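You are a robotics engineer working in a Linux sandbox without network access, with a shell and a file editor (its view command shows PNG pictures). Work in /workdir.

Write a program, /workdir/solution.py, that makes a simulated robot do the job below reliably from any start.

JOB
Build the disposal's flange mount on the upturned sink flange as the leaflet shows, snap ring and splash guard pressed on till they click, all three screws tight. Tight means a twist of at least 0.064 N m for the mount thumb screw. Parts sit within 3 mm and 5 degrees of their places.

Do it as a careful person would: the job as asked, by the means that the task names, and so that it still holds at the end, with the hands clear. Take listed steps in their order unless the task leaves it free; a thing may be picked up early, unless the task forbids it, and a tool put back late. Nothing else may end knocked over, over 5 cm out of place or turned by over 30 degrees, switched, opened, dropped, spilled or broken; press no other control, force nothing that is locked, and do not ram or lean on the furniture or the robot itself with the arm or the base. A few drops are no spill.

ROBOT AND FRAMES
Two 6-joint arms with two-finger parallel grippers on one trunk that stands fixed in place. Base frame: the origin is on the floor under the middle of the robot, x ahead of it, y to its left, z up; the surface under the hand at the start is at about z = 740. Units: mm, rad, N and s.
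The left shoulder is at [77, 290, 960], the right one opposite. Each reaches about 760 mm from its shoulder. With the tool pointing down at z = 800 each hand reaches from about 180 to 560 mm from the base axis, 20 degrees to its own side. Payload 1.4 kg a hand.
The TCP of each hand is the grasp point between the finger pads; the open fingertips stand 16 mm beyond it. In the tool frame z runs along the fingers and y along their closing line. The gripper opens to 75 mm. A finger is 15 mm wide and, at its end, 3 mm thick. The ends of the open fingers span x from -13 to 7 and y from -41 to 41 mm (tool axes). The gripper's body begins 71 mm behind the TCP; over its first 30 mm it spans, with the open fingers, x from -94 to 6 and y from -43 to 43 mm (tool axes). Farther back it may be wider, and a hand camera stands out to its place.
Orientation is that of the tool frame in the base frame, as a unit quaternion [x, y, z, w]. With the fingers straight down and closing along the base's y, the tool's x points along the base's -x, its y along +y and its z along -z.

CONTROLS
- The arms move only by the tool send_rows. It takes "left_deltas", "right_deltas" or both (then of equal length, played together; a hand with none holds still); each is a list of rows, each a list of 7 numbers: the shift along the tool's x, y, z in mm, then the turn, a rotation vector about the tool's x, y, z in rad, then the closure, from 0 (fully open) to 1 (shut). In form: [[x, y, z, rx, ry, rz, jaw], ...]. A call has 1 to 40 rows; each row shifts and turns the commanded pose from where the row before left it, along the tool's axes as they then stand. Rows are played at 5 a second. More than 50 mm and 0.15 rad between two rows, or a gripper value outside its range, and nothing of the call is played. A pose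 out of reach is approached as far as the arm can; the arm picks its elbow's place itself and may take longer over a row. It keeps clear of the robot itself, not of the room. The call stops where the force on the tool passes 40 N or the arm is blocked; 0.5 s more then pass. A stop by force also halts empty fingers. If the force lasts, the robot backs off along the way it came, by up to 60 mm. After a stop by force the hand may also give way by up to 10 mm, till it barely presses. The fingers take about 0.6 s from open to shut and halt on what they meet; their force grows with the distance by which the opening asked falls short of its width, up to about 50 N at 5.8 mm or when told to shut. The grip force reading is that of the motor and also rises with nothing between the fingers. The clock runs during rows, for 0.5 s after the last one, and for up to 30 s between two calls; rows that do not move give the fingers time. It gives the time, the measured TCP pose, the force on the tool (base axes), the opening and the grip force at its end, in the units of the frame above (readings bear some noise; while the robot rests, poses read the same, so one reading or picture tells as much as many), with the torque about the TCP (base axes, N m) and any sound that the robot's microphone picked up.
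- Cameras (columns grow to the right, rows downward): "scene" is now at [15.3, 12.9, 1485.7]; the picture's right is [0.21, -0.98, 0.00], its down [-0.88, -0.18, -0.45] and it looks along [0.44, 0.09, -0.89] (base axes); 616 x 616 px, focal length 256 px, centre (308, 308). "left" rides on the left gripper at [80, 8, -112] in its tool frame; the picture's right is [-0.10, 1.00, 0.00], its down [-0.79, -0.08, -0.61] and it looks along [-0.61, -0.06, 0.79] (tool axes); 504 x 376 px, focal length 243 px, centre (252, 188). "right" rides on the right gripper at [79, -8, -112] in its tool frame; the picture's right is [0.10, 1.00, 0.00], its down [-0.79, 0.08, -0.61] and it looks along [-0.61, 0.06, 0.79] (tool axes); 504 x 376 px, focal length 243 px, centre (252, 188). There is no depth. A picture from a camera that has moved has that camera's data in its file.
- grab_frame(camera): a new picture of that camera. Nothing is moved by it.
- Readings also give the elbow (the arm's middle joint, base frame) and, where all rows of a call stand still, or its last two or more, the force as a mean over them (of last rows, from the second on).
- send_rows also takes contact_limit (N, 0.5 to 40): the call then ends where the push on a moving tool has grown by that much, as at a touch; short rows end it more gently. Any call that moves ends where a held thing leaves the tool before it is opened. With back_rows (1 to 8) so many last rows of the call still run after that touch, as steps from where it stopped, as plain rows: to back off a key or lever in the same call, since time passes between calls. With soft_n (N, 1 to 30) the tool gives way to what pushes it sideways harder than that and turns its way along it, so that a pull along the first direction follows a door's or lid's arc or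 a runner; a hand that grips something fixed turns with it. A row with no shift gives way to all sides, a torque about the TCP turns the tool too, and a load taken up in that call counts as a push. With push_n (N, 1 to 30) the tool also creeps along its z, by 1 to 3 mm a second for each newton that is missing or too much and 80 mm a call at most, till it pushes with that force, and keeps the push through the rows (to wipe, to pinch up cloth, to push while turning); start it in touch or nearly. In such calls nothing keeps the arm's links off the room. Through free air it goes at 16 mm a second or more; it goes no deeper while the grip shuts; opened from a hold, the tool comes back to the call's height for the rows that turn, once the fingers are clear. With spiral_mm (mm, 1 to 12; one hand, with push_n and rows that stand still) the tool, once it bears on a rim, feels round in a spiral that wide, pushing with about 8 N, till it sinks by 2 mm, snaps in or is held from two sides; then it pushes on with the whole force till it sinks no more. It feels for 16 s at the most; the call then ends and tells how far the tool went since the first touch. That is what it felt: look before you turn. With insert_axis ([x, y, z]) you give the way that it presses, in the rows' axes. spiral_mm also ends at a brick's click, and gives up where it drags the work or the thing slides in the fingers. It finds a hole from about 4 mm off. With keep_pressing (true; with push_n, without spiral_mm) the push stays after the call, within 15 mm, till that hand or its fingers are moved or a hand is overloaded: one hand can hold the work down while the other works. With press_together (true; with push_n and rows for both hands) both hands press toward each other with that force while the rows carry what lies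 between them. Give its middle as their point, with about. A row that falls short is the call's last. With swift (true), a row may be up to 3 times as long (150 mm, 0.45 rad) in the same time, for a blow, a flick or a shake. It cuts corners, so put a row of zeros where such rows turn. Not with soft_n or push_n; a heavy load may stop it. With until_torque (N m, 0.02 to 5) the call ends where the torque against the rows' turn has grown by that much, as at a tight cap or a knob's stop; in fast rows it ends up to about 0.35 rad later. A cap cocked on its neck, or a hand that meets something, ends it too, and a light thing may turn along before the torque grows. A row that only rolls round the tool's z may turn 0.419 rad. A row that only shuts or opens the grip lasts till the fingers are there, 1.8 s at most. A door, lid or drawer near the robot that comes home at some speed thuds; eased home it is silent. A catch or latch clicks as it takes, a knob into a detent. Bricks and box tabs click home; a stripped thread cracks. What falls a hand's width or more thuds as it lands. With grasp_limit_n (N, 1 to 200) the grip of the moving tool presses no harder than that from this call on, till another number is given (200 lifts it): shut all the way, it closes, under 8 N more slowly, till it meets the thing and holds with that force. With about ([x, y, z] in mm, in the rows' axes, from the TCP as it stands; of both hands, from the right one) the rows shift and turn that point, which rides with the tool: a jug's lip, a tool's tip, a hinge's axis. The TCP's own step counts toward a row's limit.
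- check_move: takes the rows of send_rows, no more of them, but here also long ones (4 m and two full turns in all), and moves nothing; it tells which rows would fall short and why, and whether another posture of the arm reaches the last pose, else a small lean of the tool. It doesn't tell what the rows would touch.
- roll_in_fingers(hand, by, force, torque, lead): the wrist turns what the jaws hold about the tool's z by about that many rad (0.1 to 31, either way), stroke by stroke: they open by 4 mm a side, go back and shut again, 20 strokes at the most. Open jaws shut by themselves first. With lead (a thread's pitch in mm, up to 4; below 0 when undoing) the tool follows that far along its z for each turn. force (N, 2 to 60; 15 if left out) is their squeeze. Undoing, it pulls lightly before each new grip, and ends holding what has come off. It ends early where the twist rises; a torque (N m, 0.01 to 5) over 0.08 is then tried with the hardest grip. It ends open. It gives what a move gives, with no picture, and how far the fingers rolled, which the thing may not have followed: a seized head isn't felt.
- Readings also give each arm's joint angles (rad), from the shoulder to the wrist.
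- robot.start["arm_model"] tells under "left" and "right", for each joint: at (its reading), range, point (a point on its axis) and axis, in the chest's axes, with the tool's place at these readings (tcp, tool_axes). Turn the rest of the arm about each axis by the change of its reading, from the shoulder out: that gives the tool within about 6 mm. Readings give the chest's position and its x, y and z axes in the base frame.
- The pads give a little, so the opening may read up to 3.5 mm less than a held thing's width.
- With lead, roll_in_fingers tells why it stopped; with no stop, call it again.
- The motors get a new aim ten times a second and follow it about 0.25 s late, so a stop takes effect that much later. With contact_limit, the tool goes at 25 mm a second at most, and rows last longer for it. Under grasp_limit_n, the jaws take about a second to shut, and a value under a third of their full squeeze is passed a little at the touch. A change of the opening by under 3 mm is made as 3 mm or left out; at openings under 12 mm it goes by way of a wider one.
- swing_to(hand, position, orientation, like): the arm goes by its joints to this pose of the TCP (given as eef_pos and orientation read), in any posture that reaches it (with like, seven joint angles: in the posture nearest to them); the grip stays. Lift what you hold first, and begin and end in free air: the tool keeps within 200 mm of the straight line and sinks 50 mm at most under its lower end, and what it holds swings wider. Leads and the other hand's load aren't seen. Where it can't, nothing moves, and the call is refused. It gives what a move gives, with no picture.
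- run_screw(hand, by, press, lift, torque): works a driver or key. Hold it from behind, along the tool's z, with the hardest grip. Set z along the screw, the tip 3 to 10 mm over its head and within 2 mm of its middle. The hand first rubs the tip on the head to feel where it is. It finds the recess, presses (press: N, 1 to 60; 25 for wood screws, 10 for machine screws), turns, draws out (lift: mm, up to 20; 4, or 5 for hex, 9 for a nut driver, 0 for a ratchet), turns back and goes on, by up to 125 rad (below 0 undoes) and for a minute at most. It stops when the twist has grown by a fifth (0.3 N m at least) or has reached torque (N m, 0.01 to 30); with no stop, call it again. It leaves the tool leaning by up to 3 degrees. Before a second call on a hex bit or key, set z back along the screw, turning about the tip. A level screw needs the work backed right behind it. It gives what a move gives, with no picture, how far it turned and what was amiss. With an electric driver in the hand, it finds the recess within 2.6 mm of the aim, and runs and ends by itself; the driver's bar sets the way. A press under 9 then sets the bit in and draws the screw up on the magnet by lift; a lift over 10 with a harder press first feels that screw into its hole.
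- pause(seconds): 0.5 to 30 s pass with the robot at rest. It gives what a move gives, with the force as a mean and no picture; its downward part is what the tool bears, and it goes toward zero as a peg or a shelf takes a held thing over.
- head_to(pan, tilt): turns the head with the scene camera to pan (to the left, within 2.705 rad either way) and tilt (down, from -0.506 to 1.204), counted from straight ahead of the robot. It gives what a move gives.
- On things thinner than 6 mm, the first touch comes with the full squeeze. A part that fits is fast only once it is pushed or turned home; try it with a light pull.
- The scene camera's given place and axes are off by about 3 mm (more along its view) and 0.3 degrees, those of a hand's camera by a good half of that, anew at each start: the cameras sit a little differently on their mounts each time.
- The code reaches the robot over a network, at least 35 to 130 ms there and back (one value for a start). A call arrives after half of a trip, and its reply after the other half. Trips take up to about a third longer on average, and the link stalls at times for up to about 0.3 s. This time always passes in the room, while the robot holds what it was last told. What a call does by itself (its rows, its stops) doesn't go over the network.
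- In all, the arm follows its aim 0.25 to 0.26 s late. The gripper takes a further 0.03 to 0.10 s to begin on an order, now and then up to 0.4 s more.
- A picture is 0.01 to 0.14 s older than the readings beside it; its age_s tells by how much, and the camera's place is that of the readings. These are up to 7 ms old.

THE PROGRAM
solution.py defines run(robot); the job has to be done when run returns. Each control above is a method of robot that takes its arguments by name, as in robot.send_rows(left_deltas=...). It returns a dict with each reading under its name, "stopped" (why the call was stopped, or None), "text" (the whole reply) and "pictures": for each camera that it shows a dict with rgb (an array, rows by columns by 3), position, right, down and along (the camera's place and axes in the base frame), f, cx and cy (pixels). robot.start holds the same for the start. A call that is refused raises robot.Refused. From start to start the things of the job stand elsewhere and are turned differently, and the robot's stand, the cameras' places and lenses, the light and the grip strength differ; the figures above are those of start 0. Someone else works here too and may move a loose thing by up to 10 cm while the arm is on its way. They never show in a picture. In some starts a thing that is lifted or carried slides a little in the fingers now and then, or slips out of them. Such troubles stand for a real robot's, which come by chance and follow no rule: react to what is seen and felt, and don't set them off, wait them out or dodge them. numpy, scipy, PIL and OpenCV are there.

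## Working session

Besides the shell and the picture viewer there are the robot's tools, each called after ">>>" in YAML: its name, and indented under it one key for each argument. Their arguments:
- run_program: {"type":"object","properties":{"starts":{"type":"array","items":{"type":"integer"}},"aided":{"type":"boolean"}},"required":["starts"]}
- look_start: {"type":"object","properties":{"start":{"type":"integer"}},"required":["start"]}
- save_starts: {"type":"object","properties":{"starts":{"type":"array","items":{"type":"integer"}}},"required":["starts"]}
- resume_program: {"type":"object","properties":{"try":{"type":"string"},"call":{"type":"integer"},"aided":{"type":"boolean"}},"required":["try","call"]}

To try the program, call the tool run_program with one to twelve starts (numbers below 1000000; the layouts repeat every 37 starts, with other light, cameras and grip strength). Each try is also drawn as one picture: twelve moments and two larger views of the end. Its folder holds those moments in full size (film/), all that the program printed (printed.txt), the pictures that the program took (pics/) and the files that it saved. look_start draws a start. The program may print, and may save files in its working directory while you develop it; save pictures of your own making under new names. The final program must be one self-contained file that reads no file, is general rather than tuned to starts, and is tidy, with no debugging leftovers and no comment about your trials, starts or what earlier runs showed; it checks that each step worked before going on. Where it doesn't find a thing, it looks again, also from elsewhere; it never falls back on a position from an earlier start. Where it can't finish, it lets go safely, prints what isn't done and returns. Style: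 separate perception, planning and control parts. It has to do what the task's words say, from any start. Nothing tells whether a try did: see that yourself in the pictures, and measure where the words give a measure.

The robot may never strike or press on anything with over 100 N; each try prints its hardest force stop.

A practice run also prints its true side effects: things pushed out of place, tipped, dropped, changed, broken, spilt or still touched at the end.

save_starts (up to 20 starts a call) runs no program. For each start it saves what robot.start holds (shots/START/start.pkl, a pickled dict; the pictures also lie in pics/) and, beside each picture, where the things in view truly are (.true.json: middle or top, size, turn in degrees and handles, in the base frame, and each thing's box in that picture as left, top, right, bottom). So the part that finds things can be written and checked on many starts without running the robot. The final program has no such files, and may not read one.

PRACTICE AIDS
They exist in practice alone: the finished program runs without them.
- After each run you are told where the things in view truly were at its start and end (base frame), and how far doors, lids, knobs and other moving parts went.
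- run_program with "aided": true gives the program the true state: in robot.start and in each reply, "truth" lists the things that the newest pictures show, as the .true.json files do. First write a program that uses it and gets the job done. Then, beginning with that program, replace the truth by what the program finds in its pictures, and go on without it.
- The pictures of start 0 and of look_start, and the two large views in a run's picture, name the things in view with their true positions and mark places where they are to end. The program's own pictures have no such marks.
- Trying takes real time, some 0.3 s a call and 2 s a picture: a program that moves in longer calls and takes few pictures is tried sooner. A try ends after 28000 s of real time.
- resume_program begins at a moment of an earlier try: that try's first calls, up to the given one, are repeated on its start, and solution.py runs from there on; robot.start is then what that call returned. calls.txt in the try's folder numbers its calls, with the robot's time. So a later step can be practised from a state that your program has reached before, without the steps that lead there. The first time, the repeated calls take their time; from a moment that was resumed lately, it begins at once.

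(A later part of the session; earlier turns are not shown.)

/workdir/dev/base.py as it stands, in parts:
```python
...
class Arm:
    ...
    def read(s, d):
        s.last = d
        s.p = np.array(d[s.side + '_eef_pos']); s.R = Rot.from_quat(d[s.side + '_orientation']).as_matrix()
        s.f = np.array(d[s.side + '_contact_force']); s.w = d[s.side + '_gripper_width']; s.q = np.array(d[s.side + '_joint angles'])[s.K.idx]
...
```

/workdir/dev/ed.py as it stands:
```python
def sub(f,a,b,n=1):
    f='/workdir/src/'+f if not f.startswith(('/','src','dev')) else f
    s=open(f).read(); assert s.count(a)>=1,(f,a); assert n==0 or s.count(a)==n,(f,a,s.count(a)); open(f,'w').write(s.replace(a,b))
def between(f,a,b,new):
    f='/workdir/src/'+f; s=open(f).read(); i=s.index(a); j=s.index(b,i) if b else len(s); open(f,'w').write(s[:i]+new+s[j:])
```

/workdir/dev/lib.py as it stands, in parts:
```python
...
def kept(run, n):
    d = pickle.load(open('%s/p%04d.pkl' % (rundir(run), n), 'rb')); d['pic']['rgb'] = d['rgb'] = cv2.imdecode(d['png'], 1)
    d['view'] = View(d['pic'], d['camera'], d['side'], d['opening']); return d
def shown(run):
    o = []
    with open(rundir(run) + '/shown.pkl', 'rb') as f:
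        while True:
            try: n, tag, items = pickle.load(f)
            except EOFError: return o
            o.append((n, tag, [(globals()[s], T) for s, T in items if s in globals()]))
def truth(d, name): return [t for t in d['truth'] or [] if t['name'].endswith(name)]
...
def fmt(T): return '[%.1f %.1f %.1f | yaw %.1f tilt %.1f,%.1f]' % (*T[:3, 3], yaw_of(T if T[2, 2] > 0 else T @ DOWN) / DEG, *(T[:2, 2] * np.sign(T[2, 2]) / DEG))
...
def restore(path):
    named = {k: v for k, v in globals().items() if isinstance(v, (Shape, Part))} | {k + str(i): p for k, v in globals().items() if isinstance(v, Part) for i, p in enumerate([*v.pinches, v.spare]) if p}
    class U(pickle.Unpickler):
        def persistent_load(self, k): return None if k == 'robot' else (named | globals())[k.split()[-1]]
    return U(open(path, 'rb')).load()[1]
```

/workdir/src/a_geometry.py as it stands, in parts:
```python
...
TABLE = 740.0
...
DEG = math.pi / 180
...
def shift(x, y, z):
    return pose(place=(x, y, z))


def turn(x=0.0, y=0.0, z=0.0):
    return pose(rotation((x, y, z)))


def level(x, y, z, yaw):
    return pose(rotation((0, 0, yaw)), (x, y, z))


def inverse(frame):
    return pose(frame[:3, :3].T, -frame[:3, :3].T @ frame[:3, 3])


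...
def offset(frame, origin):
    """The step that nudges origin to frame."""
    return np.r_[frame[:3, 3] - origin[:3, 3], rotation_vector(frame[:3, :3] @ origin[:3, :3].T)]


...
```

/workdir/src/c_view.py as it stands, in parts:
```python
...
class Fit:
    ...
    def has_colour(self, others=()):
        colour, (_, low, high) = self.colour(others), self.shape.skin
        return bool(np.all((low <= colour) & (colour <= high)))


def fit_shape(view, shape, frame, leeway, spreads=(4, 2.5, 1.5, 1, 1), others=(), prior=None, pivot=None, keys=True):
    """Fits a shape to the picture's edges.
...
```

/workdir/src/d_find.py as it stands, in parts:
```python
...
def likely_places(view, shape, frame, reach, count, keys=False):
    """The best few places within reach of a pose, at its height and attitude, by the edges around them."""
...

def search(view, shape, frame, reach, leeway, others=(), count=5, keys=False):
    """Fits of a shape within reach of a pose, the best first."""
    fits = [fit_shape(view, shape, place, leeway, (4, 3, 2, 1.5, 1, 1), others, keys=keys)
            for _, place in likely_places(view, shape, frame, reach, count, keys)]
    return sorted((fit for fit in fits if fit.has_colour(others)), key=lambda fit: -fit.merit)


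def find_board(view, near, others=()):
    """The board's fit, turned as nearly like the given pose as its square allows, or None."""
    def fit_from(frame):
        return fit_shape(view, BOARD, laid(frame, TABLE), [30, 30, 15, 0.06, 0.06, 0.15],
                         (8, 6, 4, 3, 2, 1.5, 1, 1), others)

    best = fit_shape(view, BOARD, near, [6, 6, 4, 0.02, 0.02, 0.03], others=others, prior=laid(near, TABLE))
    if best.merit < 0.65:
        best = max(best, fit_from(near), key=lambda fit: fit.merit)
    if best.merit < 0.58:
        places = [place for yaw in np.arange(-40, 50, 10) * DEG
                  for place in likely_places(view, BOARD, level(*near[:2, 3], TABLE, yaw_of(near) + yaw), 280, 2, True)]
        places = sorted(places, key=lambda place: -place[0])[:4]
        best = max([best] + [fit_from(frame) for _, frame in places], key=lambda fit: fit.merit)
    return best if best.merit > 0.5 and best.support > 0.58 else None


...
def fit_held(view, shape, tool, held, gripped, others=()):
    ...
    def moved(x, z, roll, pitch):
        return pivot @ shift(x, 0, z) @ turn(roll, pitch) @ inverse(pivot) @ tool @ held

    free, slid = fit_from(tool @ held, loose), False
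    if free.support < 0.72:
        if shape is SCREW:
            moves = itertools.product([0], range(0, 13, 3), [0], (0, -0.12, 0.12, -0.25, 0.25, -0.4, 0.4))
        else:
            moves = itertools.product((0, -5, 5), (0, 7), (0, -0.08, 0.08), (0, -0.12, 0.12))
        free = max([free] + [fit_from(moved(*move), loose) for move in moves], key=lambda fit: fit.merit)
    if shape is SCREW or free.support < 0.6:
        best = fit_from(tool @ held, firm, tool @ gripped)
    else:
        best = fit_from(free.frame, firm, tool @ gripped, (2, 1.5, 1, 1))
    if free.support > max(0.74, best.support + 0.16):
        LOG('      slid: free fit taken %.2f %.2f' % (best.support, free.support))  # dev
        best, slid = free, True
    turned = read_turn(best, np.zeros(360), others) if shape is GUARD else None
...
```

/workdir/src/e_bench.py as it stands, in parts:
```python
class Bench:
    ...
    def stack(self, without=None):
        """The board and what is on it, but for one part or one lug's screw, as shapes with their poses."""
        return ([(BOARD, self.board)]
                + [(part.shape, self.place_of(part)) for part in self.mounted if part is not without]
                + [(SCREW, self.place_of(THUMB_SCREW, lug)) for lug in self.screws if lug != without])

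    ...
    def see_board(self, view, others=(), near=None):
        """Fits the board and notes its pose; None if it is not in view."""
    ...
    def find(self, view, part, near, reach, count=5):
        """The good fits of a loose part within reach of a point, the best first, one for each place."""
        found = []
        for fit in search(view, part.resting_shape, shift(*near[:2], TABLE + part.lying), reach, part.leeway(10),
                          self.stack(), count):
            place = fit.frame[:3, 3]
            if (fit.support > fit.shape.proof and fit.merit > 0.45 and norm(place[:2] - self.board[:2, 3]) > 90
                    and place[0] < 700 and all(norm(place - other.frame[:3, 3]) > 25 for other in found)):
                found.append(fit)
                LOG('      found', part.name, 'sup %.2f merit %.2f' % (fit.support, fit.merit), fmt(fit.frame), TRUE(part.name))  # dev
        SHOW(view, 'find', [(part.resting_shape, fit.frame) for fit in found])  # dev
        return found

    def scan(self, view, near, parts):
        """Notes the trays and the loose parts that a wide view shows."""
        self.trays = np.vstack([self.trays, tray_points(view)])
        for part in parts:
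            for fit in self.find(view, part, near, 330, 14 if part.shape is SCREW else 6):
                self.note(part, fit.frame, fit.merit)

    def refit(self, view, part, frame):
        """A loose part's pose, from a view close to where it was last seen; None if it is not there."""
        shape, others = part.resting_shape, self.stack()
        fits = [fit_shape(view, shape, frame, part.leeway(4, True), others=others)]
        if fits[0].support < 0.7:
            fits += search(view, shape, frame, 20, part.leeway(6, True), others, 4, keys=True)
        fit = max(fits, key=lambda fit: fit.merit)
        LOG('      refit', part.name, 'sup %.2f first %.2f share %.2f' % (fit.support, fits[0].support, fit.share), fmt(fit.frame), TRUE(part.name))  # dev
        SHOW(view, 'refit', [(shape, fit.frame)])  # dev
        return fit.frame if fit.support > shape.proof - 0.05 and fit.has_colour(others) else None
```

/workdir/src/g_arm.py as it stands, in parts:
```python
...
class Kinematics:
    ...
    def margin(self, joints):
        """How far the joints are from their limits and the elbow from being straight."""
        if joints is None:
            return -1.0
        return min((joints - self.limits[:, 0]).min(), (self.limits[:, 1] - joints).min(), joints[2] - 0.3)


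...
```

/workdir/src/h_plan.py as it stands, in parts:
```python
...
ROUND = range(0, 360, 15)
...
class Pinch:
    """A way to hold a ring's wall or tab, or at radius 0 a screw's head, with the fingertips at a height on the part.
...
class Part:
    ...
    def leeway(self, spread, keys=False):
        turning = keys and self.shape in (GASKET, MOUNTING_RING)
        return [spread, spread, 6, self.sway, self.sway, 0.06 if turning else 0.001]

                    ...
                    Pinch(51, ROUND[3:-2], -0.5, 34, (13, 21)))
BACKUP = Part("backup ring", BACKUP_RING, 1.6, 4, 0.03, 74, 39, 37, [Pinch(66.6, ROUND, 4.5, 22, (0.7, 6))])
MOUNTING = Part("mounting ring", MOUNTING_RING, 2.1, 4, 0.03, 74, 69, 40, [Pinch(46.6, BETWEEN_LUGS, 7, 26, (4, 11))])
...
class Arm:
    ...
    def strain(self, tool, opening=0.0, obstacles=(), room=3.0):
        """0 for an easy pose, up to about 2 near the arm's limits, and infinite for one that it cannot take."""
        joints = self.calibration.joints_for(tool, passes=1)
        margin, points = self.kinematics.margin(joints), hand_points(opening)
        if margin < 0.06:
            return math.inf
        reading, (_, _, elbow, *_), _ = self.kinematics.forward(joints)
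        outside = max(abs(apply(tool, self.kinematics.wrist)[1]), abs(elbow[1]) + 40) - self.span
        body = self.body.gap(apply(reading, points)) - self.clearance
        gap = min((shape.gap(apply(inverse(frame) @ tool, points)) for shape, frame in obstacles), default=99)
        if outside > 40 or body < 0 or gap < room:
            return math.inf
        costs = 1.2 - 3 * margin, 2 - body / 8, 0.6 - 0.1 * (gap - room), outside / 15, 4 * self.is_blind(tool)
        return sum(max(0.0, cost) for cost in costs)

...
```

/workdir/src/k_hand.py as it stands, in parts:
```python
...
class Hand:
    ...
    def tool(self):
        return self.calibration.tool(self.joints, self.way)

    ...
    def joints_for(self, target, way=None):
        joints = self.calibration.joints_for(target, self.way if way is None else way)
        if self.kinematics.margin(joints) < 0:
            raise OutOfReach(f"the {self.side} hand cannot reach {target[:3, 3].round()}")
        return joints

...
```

```bash
cd /workdir; sed -n '/put in screw 3/,$p' runs/048_start30/out.txt | cut -c1-200 | head -50; sed -n '/put on the snap ring/,$p' runs/048_start8/out.txt | cut -c1-200 | head -70
```

```text
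 689 CHECKPOINT put in screw 3 t=1123
 689    pull [0. 0. 0.]
 689    lug 90.0 turn -119.99999999999999
 689    ring to go -120.0
 695       board sup 0.86 merit 0.73 [380.4 93.8 739.5 | yaw -14.5 tilt -0.4,0.5] TRUE (377 92 740 y-15 t0)
 695       lugs sup 0.61 key 0.53 rival 0.30 n 17 [0.9 -0.8 40.0 | yaw -79.7 tilt 0.0,-0.0] TRUE (1 -0 40 y160 t0)
 697       settle 0 miss [-0.9   0.67  0.3 ] f [ 0.5 -0.1  1.1] sag [ 0.    2.4  -2.76 -0.47 -0.02  1.63]
 699       settle 1 miss [ 0.09 -0.12  0.19] f [0.9 0.6 0.5] sag [ 0.41  2.19 -2.29 -0.81  1.14  1.77]
 704       track sup 0.92 share 0.53 key 0.87 [380.4 94.2 739.7 | yaw -14.9 tilt -0.1,-0.0] TRUE (377 92 740 y-15 t0)
 704       lugs sup 0.59 key 0.66 rival 0.23 n 1 [-0.7 0.7 40.0 | yaw -146.6 tilt -0.0,0.0] TRUE (0 1 40 y93 t0)
 704    pushed: short 2.9 lead 8.4 fingers -152.5 [ 0.  -1.  -0.9]
 707       track sup 0.94 share 0.52 key 0.92 [380.5 94.1 739.6 | yaw -14.7 tilt -0.2,-0.2] TRUE (377 92 740 y-15 t0)
 707       lugs sup 0.53 key 0.59 rival 0.28 n 17 [-0.6 1.2 40.0 | yaw -150.7 tilt -0.0,0.0] TRUE (-0 1 40 y89 t0)
 707    pushed: short -1.2 lead 10.6 fingers -156.4 [-2.7  0.8 -0.3]
 711       board sup 0.95 merit 0.80 [380.5 93.6 739.8 | yaw -14.7 tilt -0.0,-0.1] TRUE (377 92 740 y-15 t0)
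 711       lugs sup 0.65 key 0.70 rival 0.23 n 1 [-0.6 1.1 40.0 | yaw -150.7 tilt -0.0,0.0] TRUE (-0 1 40 y89 t0)
 711    ring to go -48.8
 717       board sup 0.95 merit 0.81 [380.8 93.1 739.6 | yaw -14.7 tilt -0.1,-0.2] TRUE (377 92 740 y-15 t0)
 717       lugs sup 0.58 key 0.60 rival 0.23 n 17 [-0.7 1.2 40.0 | yaw -150.6 tilt -0.0,-0.0] TRUE (-0 1 40 y89 t0)
 719       settle 0 miss [-2.07  0.39 -1.  ] f [-0.3  0.2  0. ] sag [-1.34  0.45 -4.91  1.11  2.71  5.09]
 721       settle 1 miss [ 0.3   1.61 -1.05] f [-0.5  0.8  0. ] sag [-0.07  0.39 -6.86  2.82  1.55  5.66]
 723       settle 2 miss [-0.    0.8  -0.06] f [-0.8  0.7 -0.2] sag [ 0.35  0.9  -7.73  3.25  1.26  6.19]
 727       track sup 0.91 share 0.52 key 0.99 [380.8 92.8 739.6 | yaw -14.9 tilt -0.3,-0.2] TRUE (377 92 740 y-15 t0)
 727       lugs sup 0.52 key 0.58 rival 0.28 n 17 [-0.0 1.3 40.0 | yaw 165.0 tilt -0.0,0.0] TRUE (1 1 40 y45 t0)
 727    pushed: short 4.5 lead 8.4 fingers 159.0 [-2.4  0.4 -0.4]
 730       track sup 0.93 share 0.51 key 0.96 [380.7 92.8 739.6 | yaw -14.8 tilt -0.3,-0.2] TRUE (377 92 740 y-15 t0)
 730       lugs sup 0.54 key 0.58 rival 0.27 n 17 [0.4 1.1 40.0 | yaw 159.9 tilt -0.0,0.0] TRUE (1 0 40 y40 t0)
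 730    pushed: short -0.6 lead 11.9 fingers 153.9 [-1.   0.   0.4]
 734       board sup 0.93 merit 0.80 [379.7 92.9 739.5 | yaw -14.8 tilt -0.1,-0.2] TRUE (377 92 740 y-15 t0)
 734       lugs sup 0.53 key 0.56 rival 0.27 n 17 [0.6 1.0 40.0 | yaw 160.0 tilt 0.0,0.0] TRUE (1 0 40 y40 t0)
 734    ring to go 0.4
 734    pull [0. 0. 0.]
 741       found thumb screw sup 0.78 merit 0.78 [389.1 -268.4 749.6 | yaw 0.0 tilt -1.7,-0.1] TRUE (354 144 782 y91 t0) (382 -268 748 y-90 t0)
 741    plan right 0.1 [-0.0 -0.4 52.2 | yaw 90.0 tilt -0.0,-9.9] turned False
 746       refit thumb screw sup 0.81 first 0.81 share 1.00 [391.1 -267.7 746.4 | yaw -0.0 tilt -0.6,-0.1] TRUE (354 144 782 y91 t0) (382 -268 748 y-90 t0)
 749       refit thumb screw sup 0.80 first 0.80 share 1.00 [391.1 -266.8 745.3 | yaw -0.0 tilt -0.5,0.0] TRUE (354 144 782 y91 t0) (382 -268 748 y-90 t0)
 751       settle 0 miss [-1.56 -0.89 -0.2 ] f [-0.6 -0.3  0.3] sag [ 3.43  0.93 -1.91 -3.01  3.99  3.25]
 753       settle 1 miss [-0.2  -0.38 -0.57] f [ 0.2 -0.4  0.5] sag [ 3.77 -1.24  0.27 -5.54  3.82  3.51]
 755       refit thumb screw sup 0.90 first 0.90 share 1.00 [391.0 -267.8 745.8 | yaw -0.0 tilt 0.2,-1.0] TRUE (354 144 782 y91 t0) (382 -268 748 y-90 t0)
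 755 TROUBLE the thumb screw is no longer where it was pick
 764       board sup 0.92 merit 0.92 [380.9 93.4 739.0 | yaw -14.7 tilt 0.2,-0.1] TRUE (377 92 740 y-15 t0)
 764    pull [0. 0. 0.]
 764    lug 90.0 turn 0.0
 764    ring to go 0.0
 764    pull [0. 0. 0.]
 770       found thumb screw sup 0.84 merit 0.84 [392.3 -268.7 745.7 | yaw 0.0 tilt -0.7,0.9] TRUE (435 87 782 y43 t0) (354 144 782 y91 t0) (382 -268 748 y-90 t0)
 770    plan right 0.1 [-0.0 -0.4 52.2 | yaw 90.0 tilt -0.0,-9.9] turned False
 775       refit thumb screw sup 0.79 first 0.79 share 1.00 [391.0 -266.1 743.1 | yaw 0.0 tilt -0.2,0.7] TRUE (435 87 782 y43 t0) (354 144 782 y91 t0) (382 -268 748 y-90 t0)
 778       refit thumb screw sup 0.77 first 0.77 share 1.00 [391.0 -266.2 742.7 | yaw 0.0 tilt -0.0,1.0] TRUE (435 87 782 y43 t0) (354 144 782 y91 t0) (382 -268 748 y-90 t0)
 780       settle 0 miss [-1.6  -0.96 -1.09] f [-0.4 -0.7  1.2] sag [ 0.21 -1.66 -1.85 -1.35 -2.47  1.27]
 294 CHECKPOINT put on the snap ring t=381
 294    pull [0. 0. 0.]
 298       found snap ring sup 0.93 merit 0.93 [333.3 -134.7 752.6 | yaw 0.0 tilt -1.1,-0.2] TRUE (335 -127 752 y-69 t1)
 298       profile 295 peak 0.13 rival 0.00
 301       found snap ring sup 0.81 merit 0.81 [335.2 -135.8 752.9 | yaw -0.0 tilt -0.7,-0.0] TRUE (335 -127 752 y-69 t1)
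 301       profile 291 peak 0.33 rival 0.00
 301    plan right 2.681119244690831 [46.6 -3.0 23.4 | yaw 90.0 tilt -0.0,-26.0] turned False
 306       refit snap ring sup 0.86 first 0.86 share 1.00 [334.2 -135.7 752.6 | yaw -69.0 tilt -1.0,-0.1] TRUE (335 -127 752 y-69 t1)
 309       refit snap ring sup 0.89 first 0.89 share 0.99 [334.1 -135.9 751.8 | yaw -69.0 tilt -1.0,-0.1] TRUE (335 -127 752 y-69 t1)
 311       settle 0 miss [-1.78 -1.74 -0.53] f [ 0.3 -0.8  0.3] sag [ 3.27  1.7  -3.1  -3.18  3.14  3.15]
 313       settle 1 miss [ 0.68  0.55 -0.74] f [-0.5  0.4  0.9] sag [ 3.76 -0.77 -1.03 -3.42  5.18  5.48]
 315       refit snap ring sup 0.82 first 0.82 share 0.90 [334.3 -136.0 751.2 | yaw -69.0 tilt -1.1,0.1] TRUE (335 -127 752 y-69 t1)
 315    before grip miss [-0.45  0.44  0.7 ]
 316    gripped 2.7
 320       held snap ring open 2.7 sup 0.83 slid [-1.42  0.06 -1.54 -0.47 -0.35  0.78] 
 320    goal 0.0 1.3580421493806534
 321 TROUBLE the right hand cannot reach [475.  54. 873.] swing
 321    goal 0.0 1.3580421493806534
 321 TROUBLE the right hand cannot reach [475.  54. 873.] swing
 321    goal 0.0 1.3580421493806534
 321 TROUBLE the right hand cannot reach [475.  54. 873.] swing
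 321    goal 0.0 1.3580421493806534
 321 TROUBLE the right hand cannot reach [475.  54. 873.] swing
 321    goal 0.0 1.3580421493806534
 321 TROUBLE the right hand cannot reach [475.  54. 873.] swing
 321    goal 0.0 1.3580421493806534
 321 TROUBLE the right hand cannot reach [475.  54. 873.] swing
 328       held snap ring open 2.7 sup 0.80 slid [-1.41  0.07 -1.6  -0.48 -0.33  0.76] 
 330       settle 0 miss [-1.64 -1.07 -0.29] f [ 0.  -0.3 -0.4] sag [ 0.94  0.68  0.54 -7.8   0.7   1.11]
 332       settle 1 miss [-0.59  0.11 -0.55] f [-0.2 -0.5 -0.6] sag [ 1.01  0.51 -0.64 -6.38  2.41  3.89]
 338 END t=439
```

```bash
cd /workdir; cat > /tmp/t.py <<'EOF'
exec(open('/workdir/dev/lib.py').read())
job=restore('runs/048_start8/ck0294.pkl'); h=job.hands[1]
S=[s for s in shown('048_start8') if s[0]==320]; d=kept('048_start8',320); held=inverse(d['tool'])@S[-1][2][0][1]
k=h.kinematics; print(k.limits.T)
for z in (69,90,104,112,130):
    T=job.bench.board@level(0,0,z,0)@inverse(held)
    print(z,fmt(T),h.arm.strain(T,20))
    for p in (0,1,2,3,4,6):
        j=h.calibration.joints_for(T,d['way'],p); print('   ',p,j,k.margin(j), None if j is None else offset(h.calibration.tool(j,d['way']),T))
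print(h.calibration.values)
EOF
python3 /tmp/t.py
```

```text
[[-2.58 -1.54  0.03 -1.54  0.03 -2.06]
 [ 3.02  2.06  3.05  1.54  3.11  2.06]]
69 [475.0 53.5 830.7 | yaw 88.5 tilt -1.2,-25.5] 0.07810605529547443
    0 [ 0.66  1.04  0.87  0.92  1.23 -0.83] 0.571486749314484 [-4.82 -9.34 -1.11  0.02  0.   -0.02]
    1 [ 0.67  1.14  0.67  1.04  1.24 -0.85] 0.374525867655565 [-0.5  -0.02 -0.55  0.   -0.   -0.  ]
    2 [ 0.67  1.14  0.66  1.04  1.24 -0.85] 0.36460684577675556 [-0.06 -0.03 -0.04 -0.   -0.   -0.  ]
    3 [ 0.67  1.14  0.66  1.04  1.24 -0.85] 0.3645818627587905 [-0.05 -0.05 -0.04 -0.    0.    0.  ]
    4 [ 0.67  1.14  0.66  1.04  1.24 -0.85] 0.36459184492606816 [-0.05 -0.05 -0.04 -0.    0.    0.  ]
    6 [ 0.67  1.14  0.66  1.04  1.24 -0.85] 0.36459205584229976 [-0.05 -0.05 -0.04 -0.    0.    0.  ]
90 [475.0 53.5 851.7 | yaw 88.5 tilt -1.2,-25.5] 0.3861089125954318
    0 [ 0.66  1.03  0.8   1.    1.23 -0.83] 0.5042853843269706 [-4.92 -9.17 -1.1   0.02  0.   -0.02]
    1 [ 0.67  1.15  0.57  1.13  1.24 -0.85] 0.2720769821341938 [-0.54 -0.05 -0.57  0.   -0.   -0.  ]
    2 [ 0.67  1.15  0.56  1.14  1.24 -0.85] 0.25727294977847054 [-0.06 -0.04 -0.05 -0.   -0.   -0.  ]
    3 [ 0.67  1.15  0.56  1.14  1.24 -0.85] 0.2570371688360012 [-0.05 -0.05 -0.04 -0.    0.    0.  ]
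    4 [ 0.67  1.15  0.56  1.14  1.24 -0.85] 0.25704369182208225 [-0.05 -0.05 -0.04 -0.    0.    0.  ]
    6 [ 0.67  1.15  0.56  1.14  1.24 -0.85] 0.25704404481681303 [-0.05 -0.05 -0.04 -0.    0.    0.  ]
104 [475.0 53.5 865.7 | yaw 88.5 tilt -1.2,-25.5] 0.7078063295744359
    0 [ 0.66  1.03  0.75  1.05  1.23 -0.83] 0.44769958501158197 [-4.99 -9.07 -1.1   0.02  0.   -0.02]
    1 [ 0.67  1.17  0.47  1.21  1.24 -0.85] 0.1652575432214039 [-0.6 -0.1 -0.6  0.  -0.  -0. ]
    2 [ 0.67  1.18  0.44  1.22  1.24 -0.85] 0.1393221127107132 [-0.08 -0.05 -0.06 -0.   -0.   -0.  ]
    3 [ 0.67  1.18  0.44  1.23  1.24 -0.85] 0.1382200015872091 [-0.05 -0.05 -0.04 -0.    0.    0.  ]
    4 [ 0.67  1.18  0.44  1.23  1.24 -0.85] 0.13817696943245267 [-0.05 -0.05 -0.04 -0.    0.    0.  ]
    6 [ 0.67  1.18  0.44  1.23  1.24 -0.85] 0.13817487843568804 [-0.05 -0.05 -0.04 -0.    0.    0.  ]
112 [474.9 53.5 873.7 | yaw 88.5 tilt -1.2,-25.5] inf
    0 [ 0.66  1.03  0.71  1.09  1.23 -0.83] 0.4097128330577538 [-5.05 -9.02 -1.1   0.02  0.   -0.02]
    1 [ 0.67  1.21  0.36  1.28  1.24 -0.85] 0.05906928479997747 [-0.68 -0.16 -0.64  0.   -0.   -0.  ]
    2 [ 0.67  1.25  0.28  1.32  1.24 -0.85] -0.023122932264506735 [-0.15 -0.1  -0.09 -0.   -0.   -0.  ]
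    3 None -1.0 None
    4 None -1.0 None
    6 None -1.0 None
130 [474.9 53.5 891.7 | yaw 88.5 tilt -1.2,-25.5] inf
    0 [ 0.66  1.05  0.6   1.18  1.23 -0.83] 0.30158058140942906 [-5.19 -8.92 -1.14  0.02  0.   -0.02]
    1 None -1.0 None
    2 None -1.0 None
    3 None -1.0 None
    4 None -1.0 None
    6 None -1.0 None
[ -0.     0.02  -0.01  -0.03  -0.02   0.03   0.01   0.02  -8.41 -13.74   0.44  -0.    -0.01  -0.     0.04  -0.13  -0.1   -0.    -0.     0.  ]
```

```bash
cd /workdir; sed -n '/put in screw 3/,/tighten screw 3/p' runs/048_start22/out.txt | cut -c1-220 | grep -v settle | tail -32; sed -n '/tighten screw 2/,/put in screw 3/p' runs/048_start0/out.txt | cut -c1-220 | grep -v "settle\|track\|lugs" | head -70
```

```text
 873    goal 0.0 0.0
 878       held thumb screw open 18.1 sup 0.77 slid [-0.16 -0.38  0.03 -0.05 -0.02 -0.  ] TRUE (57 2 42 y-64 t0) (-28 49 42 y31 t0) (-26 -48 86 y142 t1)
 878       board sup 0.94 merit 0.93 [430.0 58.9 740.0 | yaw -9.7 tilt 0.0,-0.2] TRUE (408 59 740 y-9 t0)
 878       lugs sup 0.75 key 0.72 rival 0.23 n 1 [1.1 0.1 40.1 | yaw -89.3 tilt 0.0,-0.0] TRUE (1 0 40 y151 t0)
 888       held thumb screw open 18.1 sup 0.90 slid [ 0.67 -0.89  0.57  0.75  0.81 -0.  ] TRUE (57 2 42 y-64 t0) (-28 49 42 y31 t0) (-28 -49 58 y138 t1)
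 888       track sup 0.95 share 0.69 key 0.98 [429.6 59.1 739.9 | yaw -9.6 tilt 0.1,-0.2] TRUE (408 59 740 y-9 t0)
 888       lugs sup 0.77 key 0.72 rival 0.23 n 1 [1.1 0.1 40.0 | yaw -89.3 tilt -0.0,-0.1] TRUE (1 0 40 y151 t0)
 888    over [-0.1 1.1 58.3 | yaw 0.0 tilt 0.5,-0.8] f [0.9 0.1 1.2]
 898       held thumb screw open 18.1 sup 0.91 slid [ 0.5  -1.    0.62  0.99  0.61  0.  ] TRUE (57 2 42 y-64 t0) (-28 49 42 y31 t0) (-29 -50 58 y138 t0)
 898       track sup 0.94 share 0.68 key 0.99 [429.8 59.1 740.0 | yaw -9.6 tilt -0.0,-0.2] TRUE (408 59 740 y-9 t0)
 898       lugs sup 0.77 key 0.73 rival 0.23 n 1 [1.1 0.1 40.1 | yaw -89.3 tilt -0.0,-0.0] TRUE (1 0 40 y151 t0)
 898    over [0.9 0.5 58.5 | yaw 0.1 tilt 0.0,0.3] f [ 0.  -0.6  0.5]
 908       held thumb screw open 18.1 sup 0.89 slid [ 0.56 -0.91  0.5   0.92  0.75  0.  ] TRUE (57 2 42 y-64 t0) (-28 49 42 y31 t0) (-29 -49 60 y136 t0)
 908       track sup 0.94 share 0.68 key 0.99 [430.1 59.3 739.8 | yaw -9.6 tilt -0.1,-0.2] TRUE (408 59 740 y-9 t0)
 908       lugs sup 0.73 key 0.68 rival 0.23 n 1 [1.1 0.0 40.1 | yaw -89.3 tilt -0.0,-0.0] TRUE (1 0 40 y151 t0)
 908    over [0.3 -0.5 59.8 | yaw 0.0 tilt -0.1,0.1] f [-0.1 -0.6  0.8]
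 910       sway [-0.4  0.3  0.1]
 912       held thumb screw open 18.1 sup 0.80 slid [ 0.68 -0.3   0.6   0.18  0.9  -0.  ] TRUE (58 1 42 y-64 t0) (-28 50 42 y31 t0) (-28 -49 48 y136 t2)
 912       track sup 0.93 share 0.68 key 0.99 [429.7 59.3 739.9 | yaw -9.6 tilt 0.0,-0.3] TRUE (408 59 740 y-9 t0)
 912       lugs sup 0.78 key 0.72 rival 0.23 n 1 [0.9 0.0 40.0 | yaw -89.7 tilt -0.0,-0.0] TRUE (1 0 40 y151 t0)
 912    over [0.5 1.3 48.6 | yaw 0.4 tilt -0.8,-0.4] f [ 0.2 -0.4 -0.3]
 912    attempts 1
 917       board sup 0.95 merit 0.94 [430.1 59.1 740.2 | yaw -9.6 tilt -0.0,-0.2] TRUE (408 59 740 y-9 t0)
 917       lugs sup 0.76 key 0.74 rival 0.23 n 1 [0.9 0.1 40.1 | yaw -89.5 tilt 0.0,-0.0] TRUE (1 0 40 y151 t0)
 917       mounted thumb screw sup 0.81 share 0.89 [-27.8 -49.4 43.3 | yaw -119.5 tilt -1.7,0.3] TRUE (58 1 42 y-64 t0) (-28 50 42 y31 t0) (-28 -49 48 y136 t0)
 917 TROUBLE the thumb screw does not sit in its place mount_screw
 923       board sup 0.91 merit 0.91 [432.1 58.6 740.2 | yaw -9.2 tilt -0.1,0.1] TRUE (408 59 740 y-9 t0)
 926       board sup 0.93 merit 0.93 [432.1 58.7 740.1 | yaw -9.3 tilt -0.1,0.1] TRUE (408 59 740 y-9 t0)
 928       board sup 0.92 merit 0.92 [432.0 58.8 740.1 | yaw -9.3 tilt -0.1,0.1] TRUE (408 59 740 y-9 t0)
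 928       lugs sup 0.68 key 0.65 rival 0.23 n 1 [0.1 0.6 40.0 | yaw -89.7 tilt -0.0,0.0] TRUE (1 0 40 y151 t0)
 928       mounted thumb screw sup 0.72 share 0.90 [-28.5 -49.1 48.4 | yaw -119.7 tilt -0.8,0.6] TRUE (58 1 42 y-64 t0) (-28 50 42 y31 t0) (-28 -49 48 y136 t0)
 928 CHECKPOINT tighten screw 3 t=1443
 635 CHECKPOINT tighten screw 2 t=947
 635    lug 330.0 turn 0.0
 635    ring to go 0.0
 635    strokes left 0 27
 643       board sup 0.86 merit 0.75 [375.4 87.4 739.5 | yaw 88.1 tilt -0.6,-0.3] TRUE (357 88 740 y88 t0)
 643       mounted thumb screw sup 0.70 share 0.88 [-47.5 32.1 46.8 | yaw 145.7 tilt 2.1,-0.9] TRUE (52 24 42 y-20 t0) (-46 33 48 y53 t0)
 649       mounted thumb screw sup 0.69 share 0.90 [-47.0 31.6 48.5 | yaw 145.8 tilt -0.5,1.0] TRUE (52 24 42 y-20 t0) (-46 33 48 y53 t0)
 649    before stroke miss [ 0.09 -0.24  0.77] fix [0. 0. 0.]
 651    stroke h 47.5 axis [-0.09  0.   15.24] open 18.8 18.5 turned 208 False drift [-0.06  0.05 -0.58] end [-1.5  -0.4  -0.43] f [ 1.4 -0.5  1.1]
 655       mounted thumb screw sup 0.61 share 0.85 [-45.2 34.3 47.2 | yaw 142.7 tilt -0.1,-1.1] TRUE (52 22 42 y-22 t0) (-45 33 46 y-157 t0)
 655    before stroke miss [-0.58  1.39  1.19] fix [ 1.58 -0.38  0.89]
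 657    stroke h 47.2 axis [ 0.56 -0.   14.83] open 18.5 18.5 turned 208 False drift [ 2.31 -1.9  -0.58] end [ 0.51  0.92 -0.87] f [ 0.7 -0.9 -0.3]
 661       mounted thumb screw sup 0.67 share 0.89 [-43.3 35.5 46.5 | yaw 140.3 tilt -1.1,-1.1] TRUE (53 19 42 y-24 t0) (-44 35 46 y-7 t0)
 661    before stroke miss [ 0.9  -0.23  0.72] fix [ 2.07 -0.37  1.43]
 663    stroke h 46.5 axis [-0.9   0.   15.31] open 18.5 18.5 turned 208 False drift [ 4.22 -3.41 -0.58] end [-0.23 -0.5  -1.01] f [ 0.9 -2.1  0.7]
 667       mounted thumb screw sup 0.58 share 0.89 [-44.3 35.5 47.0 | yaw 141.1 tilt -0.2,-0.5] TRUE (53 19 42 y-25 t0) (-44 35 46 y143 t0)
 667    before stroke miss [-0.41  0.84  1.03] fix [ 2.63 -0.84  1.63]
 669    stroke h 47.0 axis [ 0.4  -0.   14.98] open 18.5 18.5 turned 208 False drift [ 3.61 -2.99 -0.58] end [ 0.52  0.36 -0.9 ] f [-0.1 -1.4  0.4]
 673       mounted thumb screw sup 0.66 share 0.89 [-44.7 35.7 47.5 | yaw 140.3 tilt -0.1,0.3] TRUE (53 18 42 y-26 t0) (-43 37 46 y-67 t0)
 673    before stroke miss [ 0.13 -0.06  0.54] fix [ 2.64 -0.68  1.12]
 675    stroke h 47.5 axis [-0.13  0.   15.48] open 18.5 18.5 turned 207 False drift [ 4.19 -3.42 -0.58] end [-0.43  0.33 -0.89] f [ 0.1 -0.8  0.7]
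 679       mounted thumb screw sup 0.69 share 0.89 [-44.7 36.3 46.7 | yaw 140.3 tilt -0.1,-0.2] TRUE (53 17 42 y-26 t0) (-43 37 44 y83 t0)
 679    before stroke miss [-0.08  0.14 -1.18] fix [ 2.71 -0.68  0.49]
 681    stroke h 46.7 axis [ 0.09 -0.   17.2 ] open 18.5 18.5 turned 207 False drift [ 4.26 -3.5  -0.58] end [-0.05  1.04 -0.86] f [ 0.6 -1.1  0.8]
 685       mounted thumb screw sup 0.64 share 0.90 [-43.1 37.3 45.8 | yaw 139.4 tilt 0.1,-0.2] TRUE (54 17 42 y-27 t0) (-42 38 44 y-126 t0)
 685    before stroke miss [ 0.48 -0.06 -0.38] fix [ 2.63 -0.3   0.48]
 687    stroke h 45.8 axis [-0.48  0.   16.4 ] open 18.5 18.5 turned 208 False drift [ 4.58 -3.9  -0.58] end [-0.06  0.32 -0.78] f [ 0.8 -0.4  0. ]
 691       mounted thumb screw sup 0.61 share 0.89 [-43.1 37.7 45.5 | yaw 138.6 tilt -0.2,-0.2] TRUE (54 16 42 y-27 t0) (-42 38 44 y23 t0)
 691    before stroke miss [-0.33  0.1  -0.01] fix [ 2.64 -0.39  0.19]
 693    stroke h 45.5 axis [ 0.33 -0.   16.02] open 18.5 18.5 turned 207 False drift [ 4.58 -3.95 -0.58] end [ 0.42  0.52 -1.15] f [-0.4 -0.7  1.5]
 697       mounted thumb screw sup 0.60 share 0.88 [-43.3 37.1 43.4 | yaw 138.0 tilt 1.5,0.4] TRUE (54 16 42 y-28 t0) (-42 38 42 y174 t0)
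 697    before stroke miss [-0.28 -0.75 -1.96] fix [ 2.11 -0.62 -0.14]
 699    stroke h 43.4 axis [ 0.3   0.   17.99] open 18.5 18.5 turned 208 False drift [ 4.58 -3.92 -0.58] end [ 0.23  0.32 -1.11] f [-0.5 -0.4  0.1]
 703       mounted thumb screw sup 0.64 share 0.88 [-41.6 37.7 42.9 | yaw 137.4 tilt -0.5,-0.5] TRUE (54 16 42 y-27 t0) (-42 38 42 y-37 t0)
 703    before stroke miss [ 0.8  -2.16 -0.14] fix [ 1.72  0.02 -0.34]
 705    stroke h 42.9 axis [-0.78  0.   16.19] open 18.5 18.5 turned 208 False drift [ 4.59 -3.9  -0.58] end [-0.34 -0.22 -0.75] f [ 1.1 -1.4 -0.7]
 709       mounted thumb screw sup 0.68 share 0.88 [-42.2 37.7 42.8 | yaw 138.1 tilt -0.8,-0.7] TRUE (54 16 42 y-27 t0) (-42 38 42 y113 t0)
 709    before stroke miss [ 0.69 -0.99 -0.1 ] fix [ 1.75  0.48 -0.54]
 711    [t=1150 send_rows {'until_torque': 0.1}] ['stopped in row 11 (left hand): the torque grew by the amount asked; the commanded pose is now the measured one']
 712    stroke h 42.8 axis [-0.68  0.   16.14] open 18.5 18.5 turned 64 True drift [ 4.52 -3.92 -0.58] end [-1.5   2.54 -0.48] f [-0.3 -1.  -0.7]
 716       mounted thumb screw sup 0.68 share 0.88 [-40.5 39.3 43.0 | yaw 134.7 tilt -0.2,0.8] TRUE (55 13 42 y-31 t0) (-40 41 42 y48 t0)
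 716    before stroke miss [ 0.91 -0.04  2.09] fix [ 1.75  0.48 -0.54]
 718    [t=1158 send_rows {'until_torque': 0.1}] ['stopped in row 3 (left hand): the torque grew by the amount asked; the commanded pose is now the measured one']
 719    stroke h 43.0 axis [-0.9   0.   13.89] open 18.8 18.8 turned 6 True drift [ 4.34 -4.25 -0.58] end [ 0.21  2.28 -0.06] f [ 0.3  0.3 -0.3]
 723       mounted thumb screw sup 0.74 share 0.90 [-40.2 40.4 44.8 | yaw 135.0 tilt -0.4,0.9] TRUE (57 14 42 y-31 t0) (-38 41 42 y42 t0)
 723 TROUBLE a thumb screw is stuck before its seat <lambda>
 728       board sup 0.89 merit 0.89 [375.4 87.3 739.5 | yaw 88.0 tilt 0.4,-0.1] TRUE (357 88 740 y88 t0)
 728    lug 330.0 turn 0.0
 728    ring to go 0.0
 728    strokes left 0 27
 733       board sup 0.90 merit 0.83 [375.1 87.0 739.9 | yaw 88.1 tilt -0.2,-0.1] TRUE (357 88 740 y88 t0)
 733       mounted thumb screw sup 0.69 share 0.89 [-40.5 40.4 43.1 | yaw 135.0 tilt 1.1,0.1] TRUE (57 14 42 y-31 t0) (-38 41 42 y42 t0)
 739       mounted thumb screw sup 0.73 share 0.88 [-40.3 40.6 43.5 | yaw 135.2 tilt -0.5,0.6] TRUE (57 14 42 y-31 t0) (-38 41 42 y42 t0)
 739    before stroke miss [-0.09  0.65  0.19] fix [0. 0. 0.]
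 741    [t=1187 send_rows {'until_torque': 0.1}] ['stopped in row 3 (left hand): the torque grew by the amount asked; the commanded pose is now the measured one']
 742    stroke h 43.5 axis [ 0.08 -0.   15.84] open 18.5 18.5 turned 10 True drift [-0.11  0.12 -0.58] end [-0.2   2.7  -0.36] f [-0.1 -0.6 -0.8]
 746       mounted thumb screw sup 0.64 share 0.83 [-38.8 42.5 41.8 | yaw 131.8 tilt 1.1,-0.6] TRUE (56 11 42 y-33 t0) (-37 42 42 y39 t0)
 746    before stroke miss [1.51 3.33 0.15] fix [0. 0. 0.]
 748    [t=1194 send_rows {'until_torque': 0.1}] ['stopped in row 4 (left hand): the torque grew by the amount asked; the commanded pose is now the measured one']
 749    stroke h 41.8 axis [-1.54 -0.   15.79] open 19.0 18.5 turned 12 True drift [ 2.1  -2.56 -0.27] end [ 1.17  4.55 -0.43] f [-0.9  0.5  0.7]
 753       mounted thumb screw sup 0.63 share 0.88 [-34.5 45.2 41.0 | yaw 127.4 tilt -0.4,-1.4] TRUE (56 6 42 y-38 t0) (-35 45 42 y34 t0)
 753 CHECKPOINT put in screw 3 t=1198
```

```bash
cd /workdir; python3 dev/vm.py 4 z 048_start30 755 265 048_start0 320 048_start22 917; grep -B12 "265 TROUBLE" runs/048_start30/out.txt | cut -c1-200
```

```text
 247       lugs sup 0.63 key 0.62 rival 0.23 n 1 [0.7 0.2 40.1 | yaw 1.9 tilt 0.0,-0.0] TRUE (0 -0 40 y-118 t0)
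 247       mounted mounting ring sup 0.67 share 0.54 [0.5 0.3 41.1 | yaw 1.9 tilt 0.8,-0.4] TRUE (0 -0 40 y-118 t0)
 247 CHECKPOINT put on the snap ring t=339
 247    pull [0. 0. 0.]
 251       found snap ring sup 0.83 merit 0.83 [281.5 -118.1 751.5 | yaw -0.0 tilt -0.6,0.0] TRUE (275 -117 752 y35 t1)
 251       profile 37 peak 0.37 rival 0.03
 251    plan right 0.8744589632216996 [46.6 -1.9 23.3 | yaw 90.0 tilt -0.0,-19.6] turned False
 256       refit snap ring sup 0.56 first 0.56 share 1.00 [281.4 -118.1 750.9 | yaw 37.0 tilt 0.4,-0.0] TRUE (275 -117 752 y35 t1)
 259       refit snap ring sup 0.54 first 0.54 share 0.94 [281.8 -118.4 751.3 | yaw 37.0 tilt 0.4,0.0] TRUE (275 -117 752 y35 t1)
 261       settle 0 miss [-1.3  -1.18  0.06] f [ 0.8 -0.8  0.6] sag [ 1.34  3.54 -5.87  1.6   2.01  1.58]
 263       settle 1 miss [-0.84 -0.2  -1.29] f [ 0.3  0.4 -0.2] sag [ 0.45  2.96 -7.75  3.81  1.25  2.74]
 265       refit snap ring sup 0.46 first 0.46 share 0.88 [282.3 -118.5 750.4 | yaw 37.0 tilt -1.2,1.5] TRUE (275 -117 752 y35 t1)
 265 TROUBLE the snap ring is no longer where it was pick
```

View /workdir/m.png

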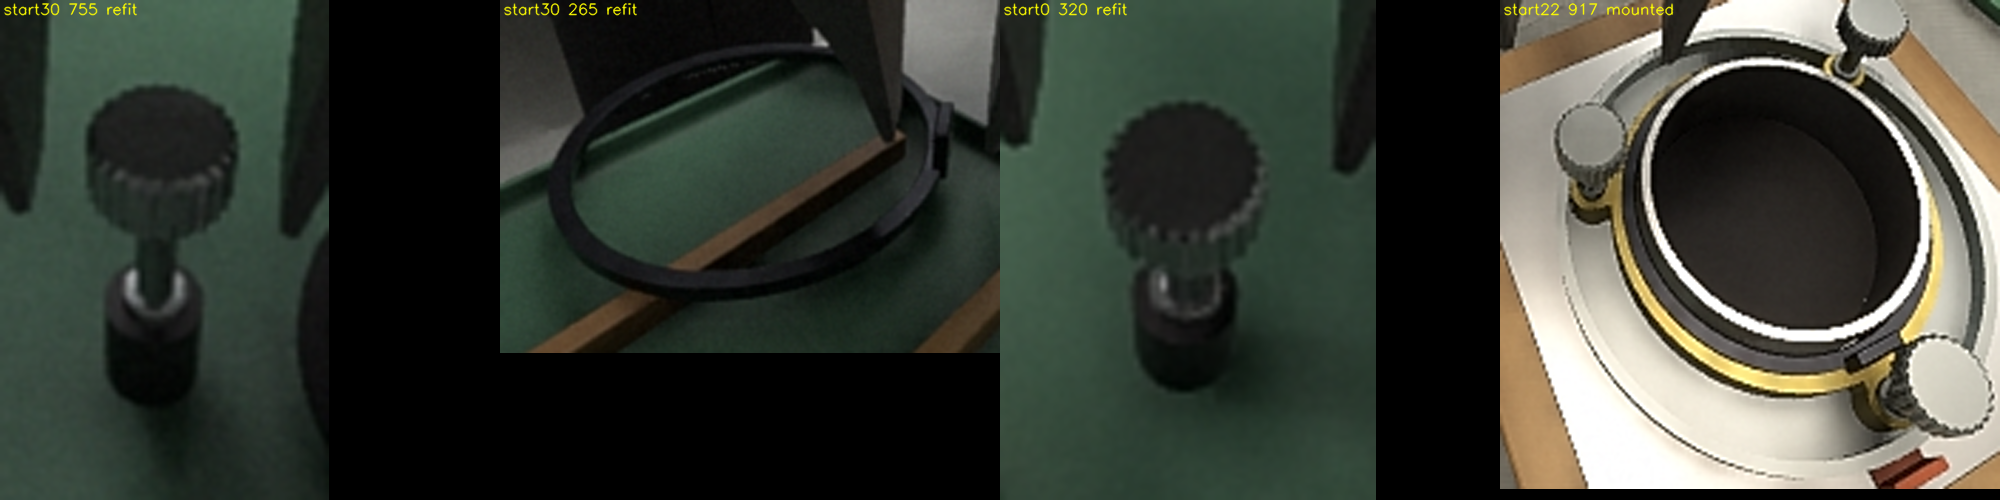

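```bash
cd /workdir; cp -r src dev/src_048; cat > /tmp/e.py <<'EOF'
exec(open('dev/ed.py').read())
# --- search over several attitudes
between('d_find.py','def search(','def find_board(','''def search(view, shape, frames, reach, leeway, others=(), count=5, keys=False):
    """Fits of a shape within reach of any of these poses, the best first."""
    places = sorted((place for frame in frames for place in likely_places(view, shape, frame, reach, count, keys)),
                    key=lambda place: -place[0])
    fits = [fit_shape(view, shape, frame, leeway, (4, 3, 2, 1.5, 1, 1), others, keys=keys)
            for _, frame in places[:count]]
    return sorted((fit for fit in fits if fit.has_colour(others)), key=lambda fit: -fit.merit)


def tumbled(point):
    """Poses in which a ring may come to lie over a point: on the table, the board or the neck, or between them."""
    slopes = [(0, 0)] + [(tilt * math.cos(way), tilt * math.sin(way))
                         for tilt in (0.18, 0.38, 0.6) for way in np.arange(0, 360, 45) * DEG]
    return [shift(*point[:2], TABLE + height) @ turn(*slope) for height in range(6, 78, 14) for slope in slopes]


''')
sub('d_find.py','''            moves = itertools.product((0, -5, 5), (0, 7), (0, -0.08, 0.08), (0, -0.12, 0.12))
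''','''            moves = [*itertools.product((0, -5, 5), (0, 7), (0, -0.08, 0.08), (0, -0.12, 0.12)),
                     *((0, 5, *droop) for tilt in (-0.3, -0.19, 0.19, 0.3) for droop in ((tilt, 0), (0, tilt)))]
''')
sub('e_bench.py','''        for fit in search(view, part.resting_shape, shift(*near[:2], TABLE + part.lying), reach, part.leeway(10),
''','''        for fit in search(view, part.resting_shape, [shift(*near[:2], TABLE + part.lying)], reach, part.leeway(10),
''')
sub('e_bench.py','search(view, shape, frame, 20,','search(view, shape, [frame], 20,')
sub('e_bench.py','fit.support > shape.proof - 0.05 and fit.has_colour(others)','fit.support > shape.proof - 0.15')
sub('e_bench.py','''    def scan(self, view, near, parts):''','''    def find_fallen(self, view, part, near, reach):
        """The fit of a part that has fallen near a point and may lie aslant, or None."""
        fits = search(view, part.shape, tumbled(near), reach, [10, 10, 10, 0.15, 0.15, 0.001], self.stack(), 30)
        for fit in fits[:2]: LOG('      fallen', part.name, 'sup %.2f merit %.2f' % (fit.support, fit.merit), fmt(fit.frame), TRUE(part.name))  # dev
        SHOW(view, 'fallen', [(part.shape, fit.frame) for fit in fits[:1]])  # dev
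        return fits[0] if fits and fits[0].merit > 0.6 else None

    def scan(self, view, near, parts):''')
sub('h_plan.py','joints = self.calibration.joints_for(tool, passes=1)','joints = self.calibration.joints_for(tool, passes=2)')
sub('h_plan.py','Pinch(66.6, ROUND, 4.5, 22, (0.7, 6))','Pinch(66.6, ROUND, 2.8, 22, (0.7, 6))')
EOF
python3 /tmp/e.py; cat > /tmp/t.py <<'EOF'
exec(open('/workdir/dev/lib.py').read())
def LOG(*a): print(*a)
def SHOW(*a): pass
def TRUE(*a): return ''
job=restore('runs/048_start28/ck0139.pkl'); b=job.bench
for n in (176,245):
    d=kept('048_start28',n); b.see_board(d['view']); t=time.time()
    f=b.find_fallen(d['view'],BACKUP,b.board[:3,3],150); print(time.time()-t, fmt(inverse(b.board)@f.frame), truth(d,'backup ring'))
EOF
python3 /tmp/t.py
```

```text
      board sup 0.88 merit 0.88 [432.1 59.7 740.4 | yaw -89.7 tilt 0.4,0.3] 
      fallen backup ring sup 0.70 merit 0.65 [436.4 57.3 799.7 | yaw -0.2 tilt 11.6,2.3] 
      fallen backup ring sup 0.70 merit 0.65 [436.4 57.2 799.5 | yaw -0.2 tilt 11.3,2.2] 
19.974420070648193 [2.6 3.9 59.3 | yaw 89.5 tilt -2.0,11.3] [{'name': 'backup ring', 'centre': [434.0, 73.0, 810.0], 'size': [137.0, 137.0, 13.0], 'yaw': 6.0, 'tilt': 13, 'foot_top_z': [786.0, 834.0]}]
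      board sup 0.87 merit 0.87 [432.1 60.5 740.3 | yaw -89.7 tilt 0.4,0.1] 
      fallen backup ring sup 0.66 merit 0.61 [441.5 57.3 793.6 | yaw 0.4 tilt 11.0,4.3] 
      fallen backup ring sup 0.63 merit 0.59 [442.0 57.6 792.8 | yaw -0.3 tilt 10.8,3.7] 
20.575215816497803 [3.3 9.0 53.3 | yaw 90.2 tilt -4.2,10.7] [{'name': 'backup ring', 'centre': [434.0, 73.0, 810.0], 'size': [137.0, 137.0, 13.0], 'yaw': 6.0, 'tilt': 13, 'foot_top_z': [786.0, 834.0]}]
```

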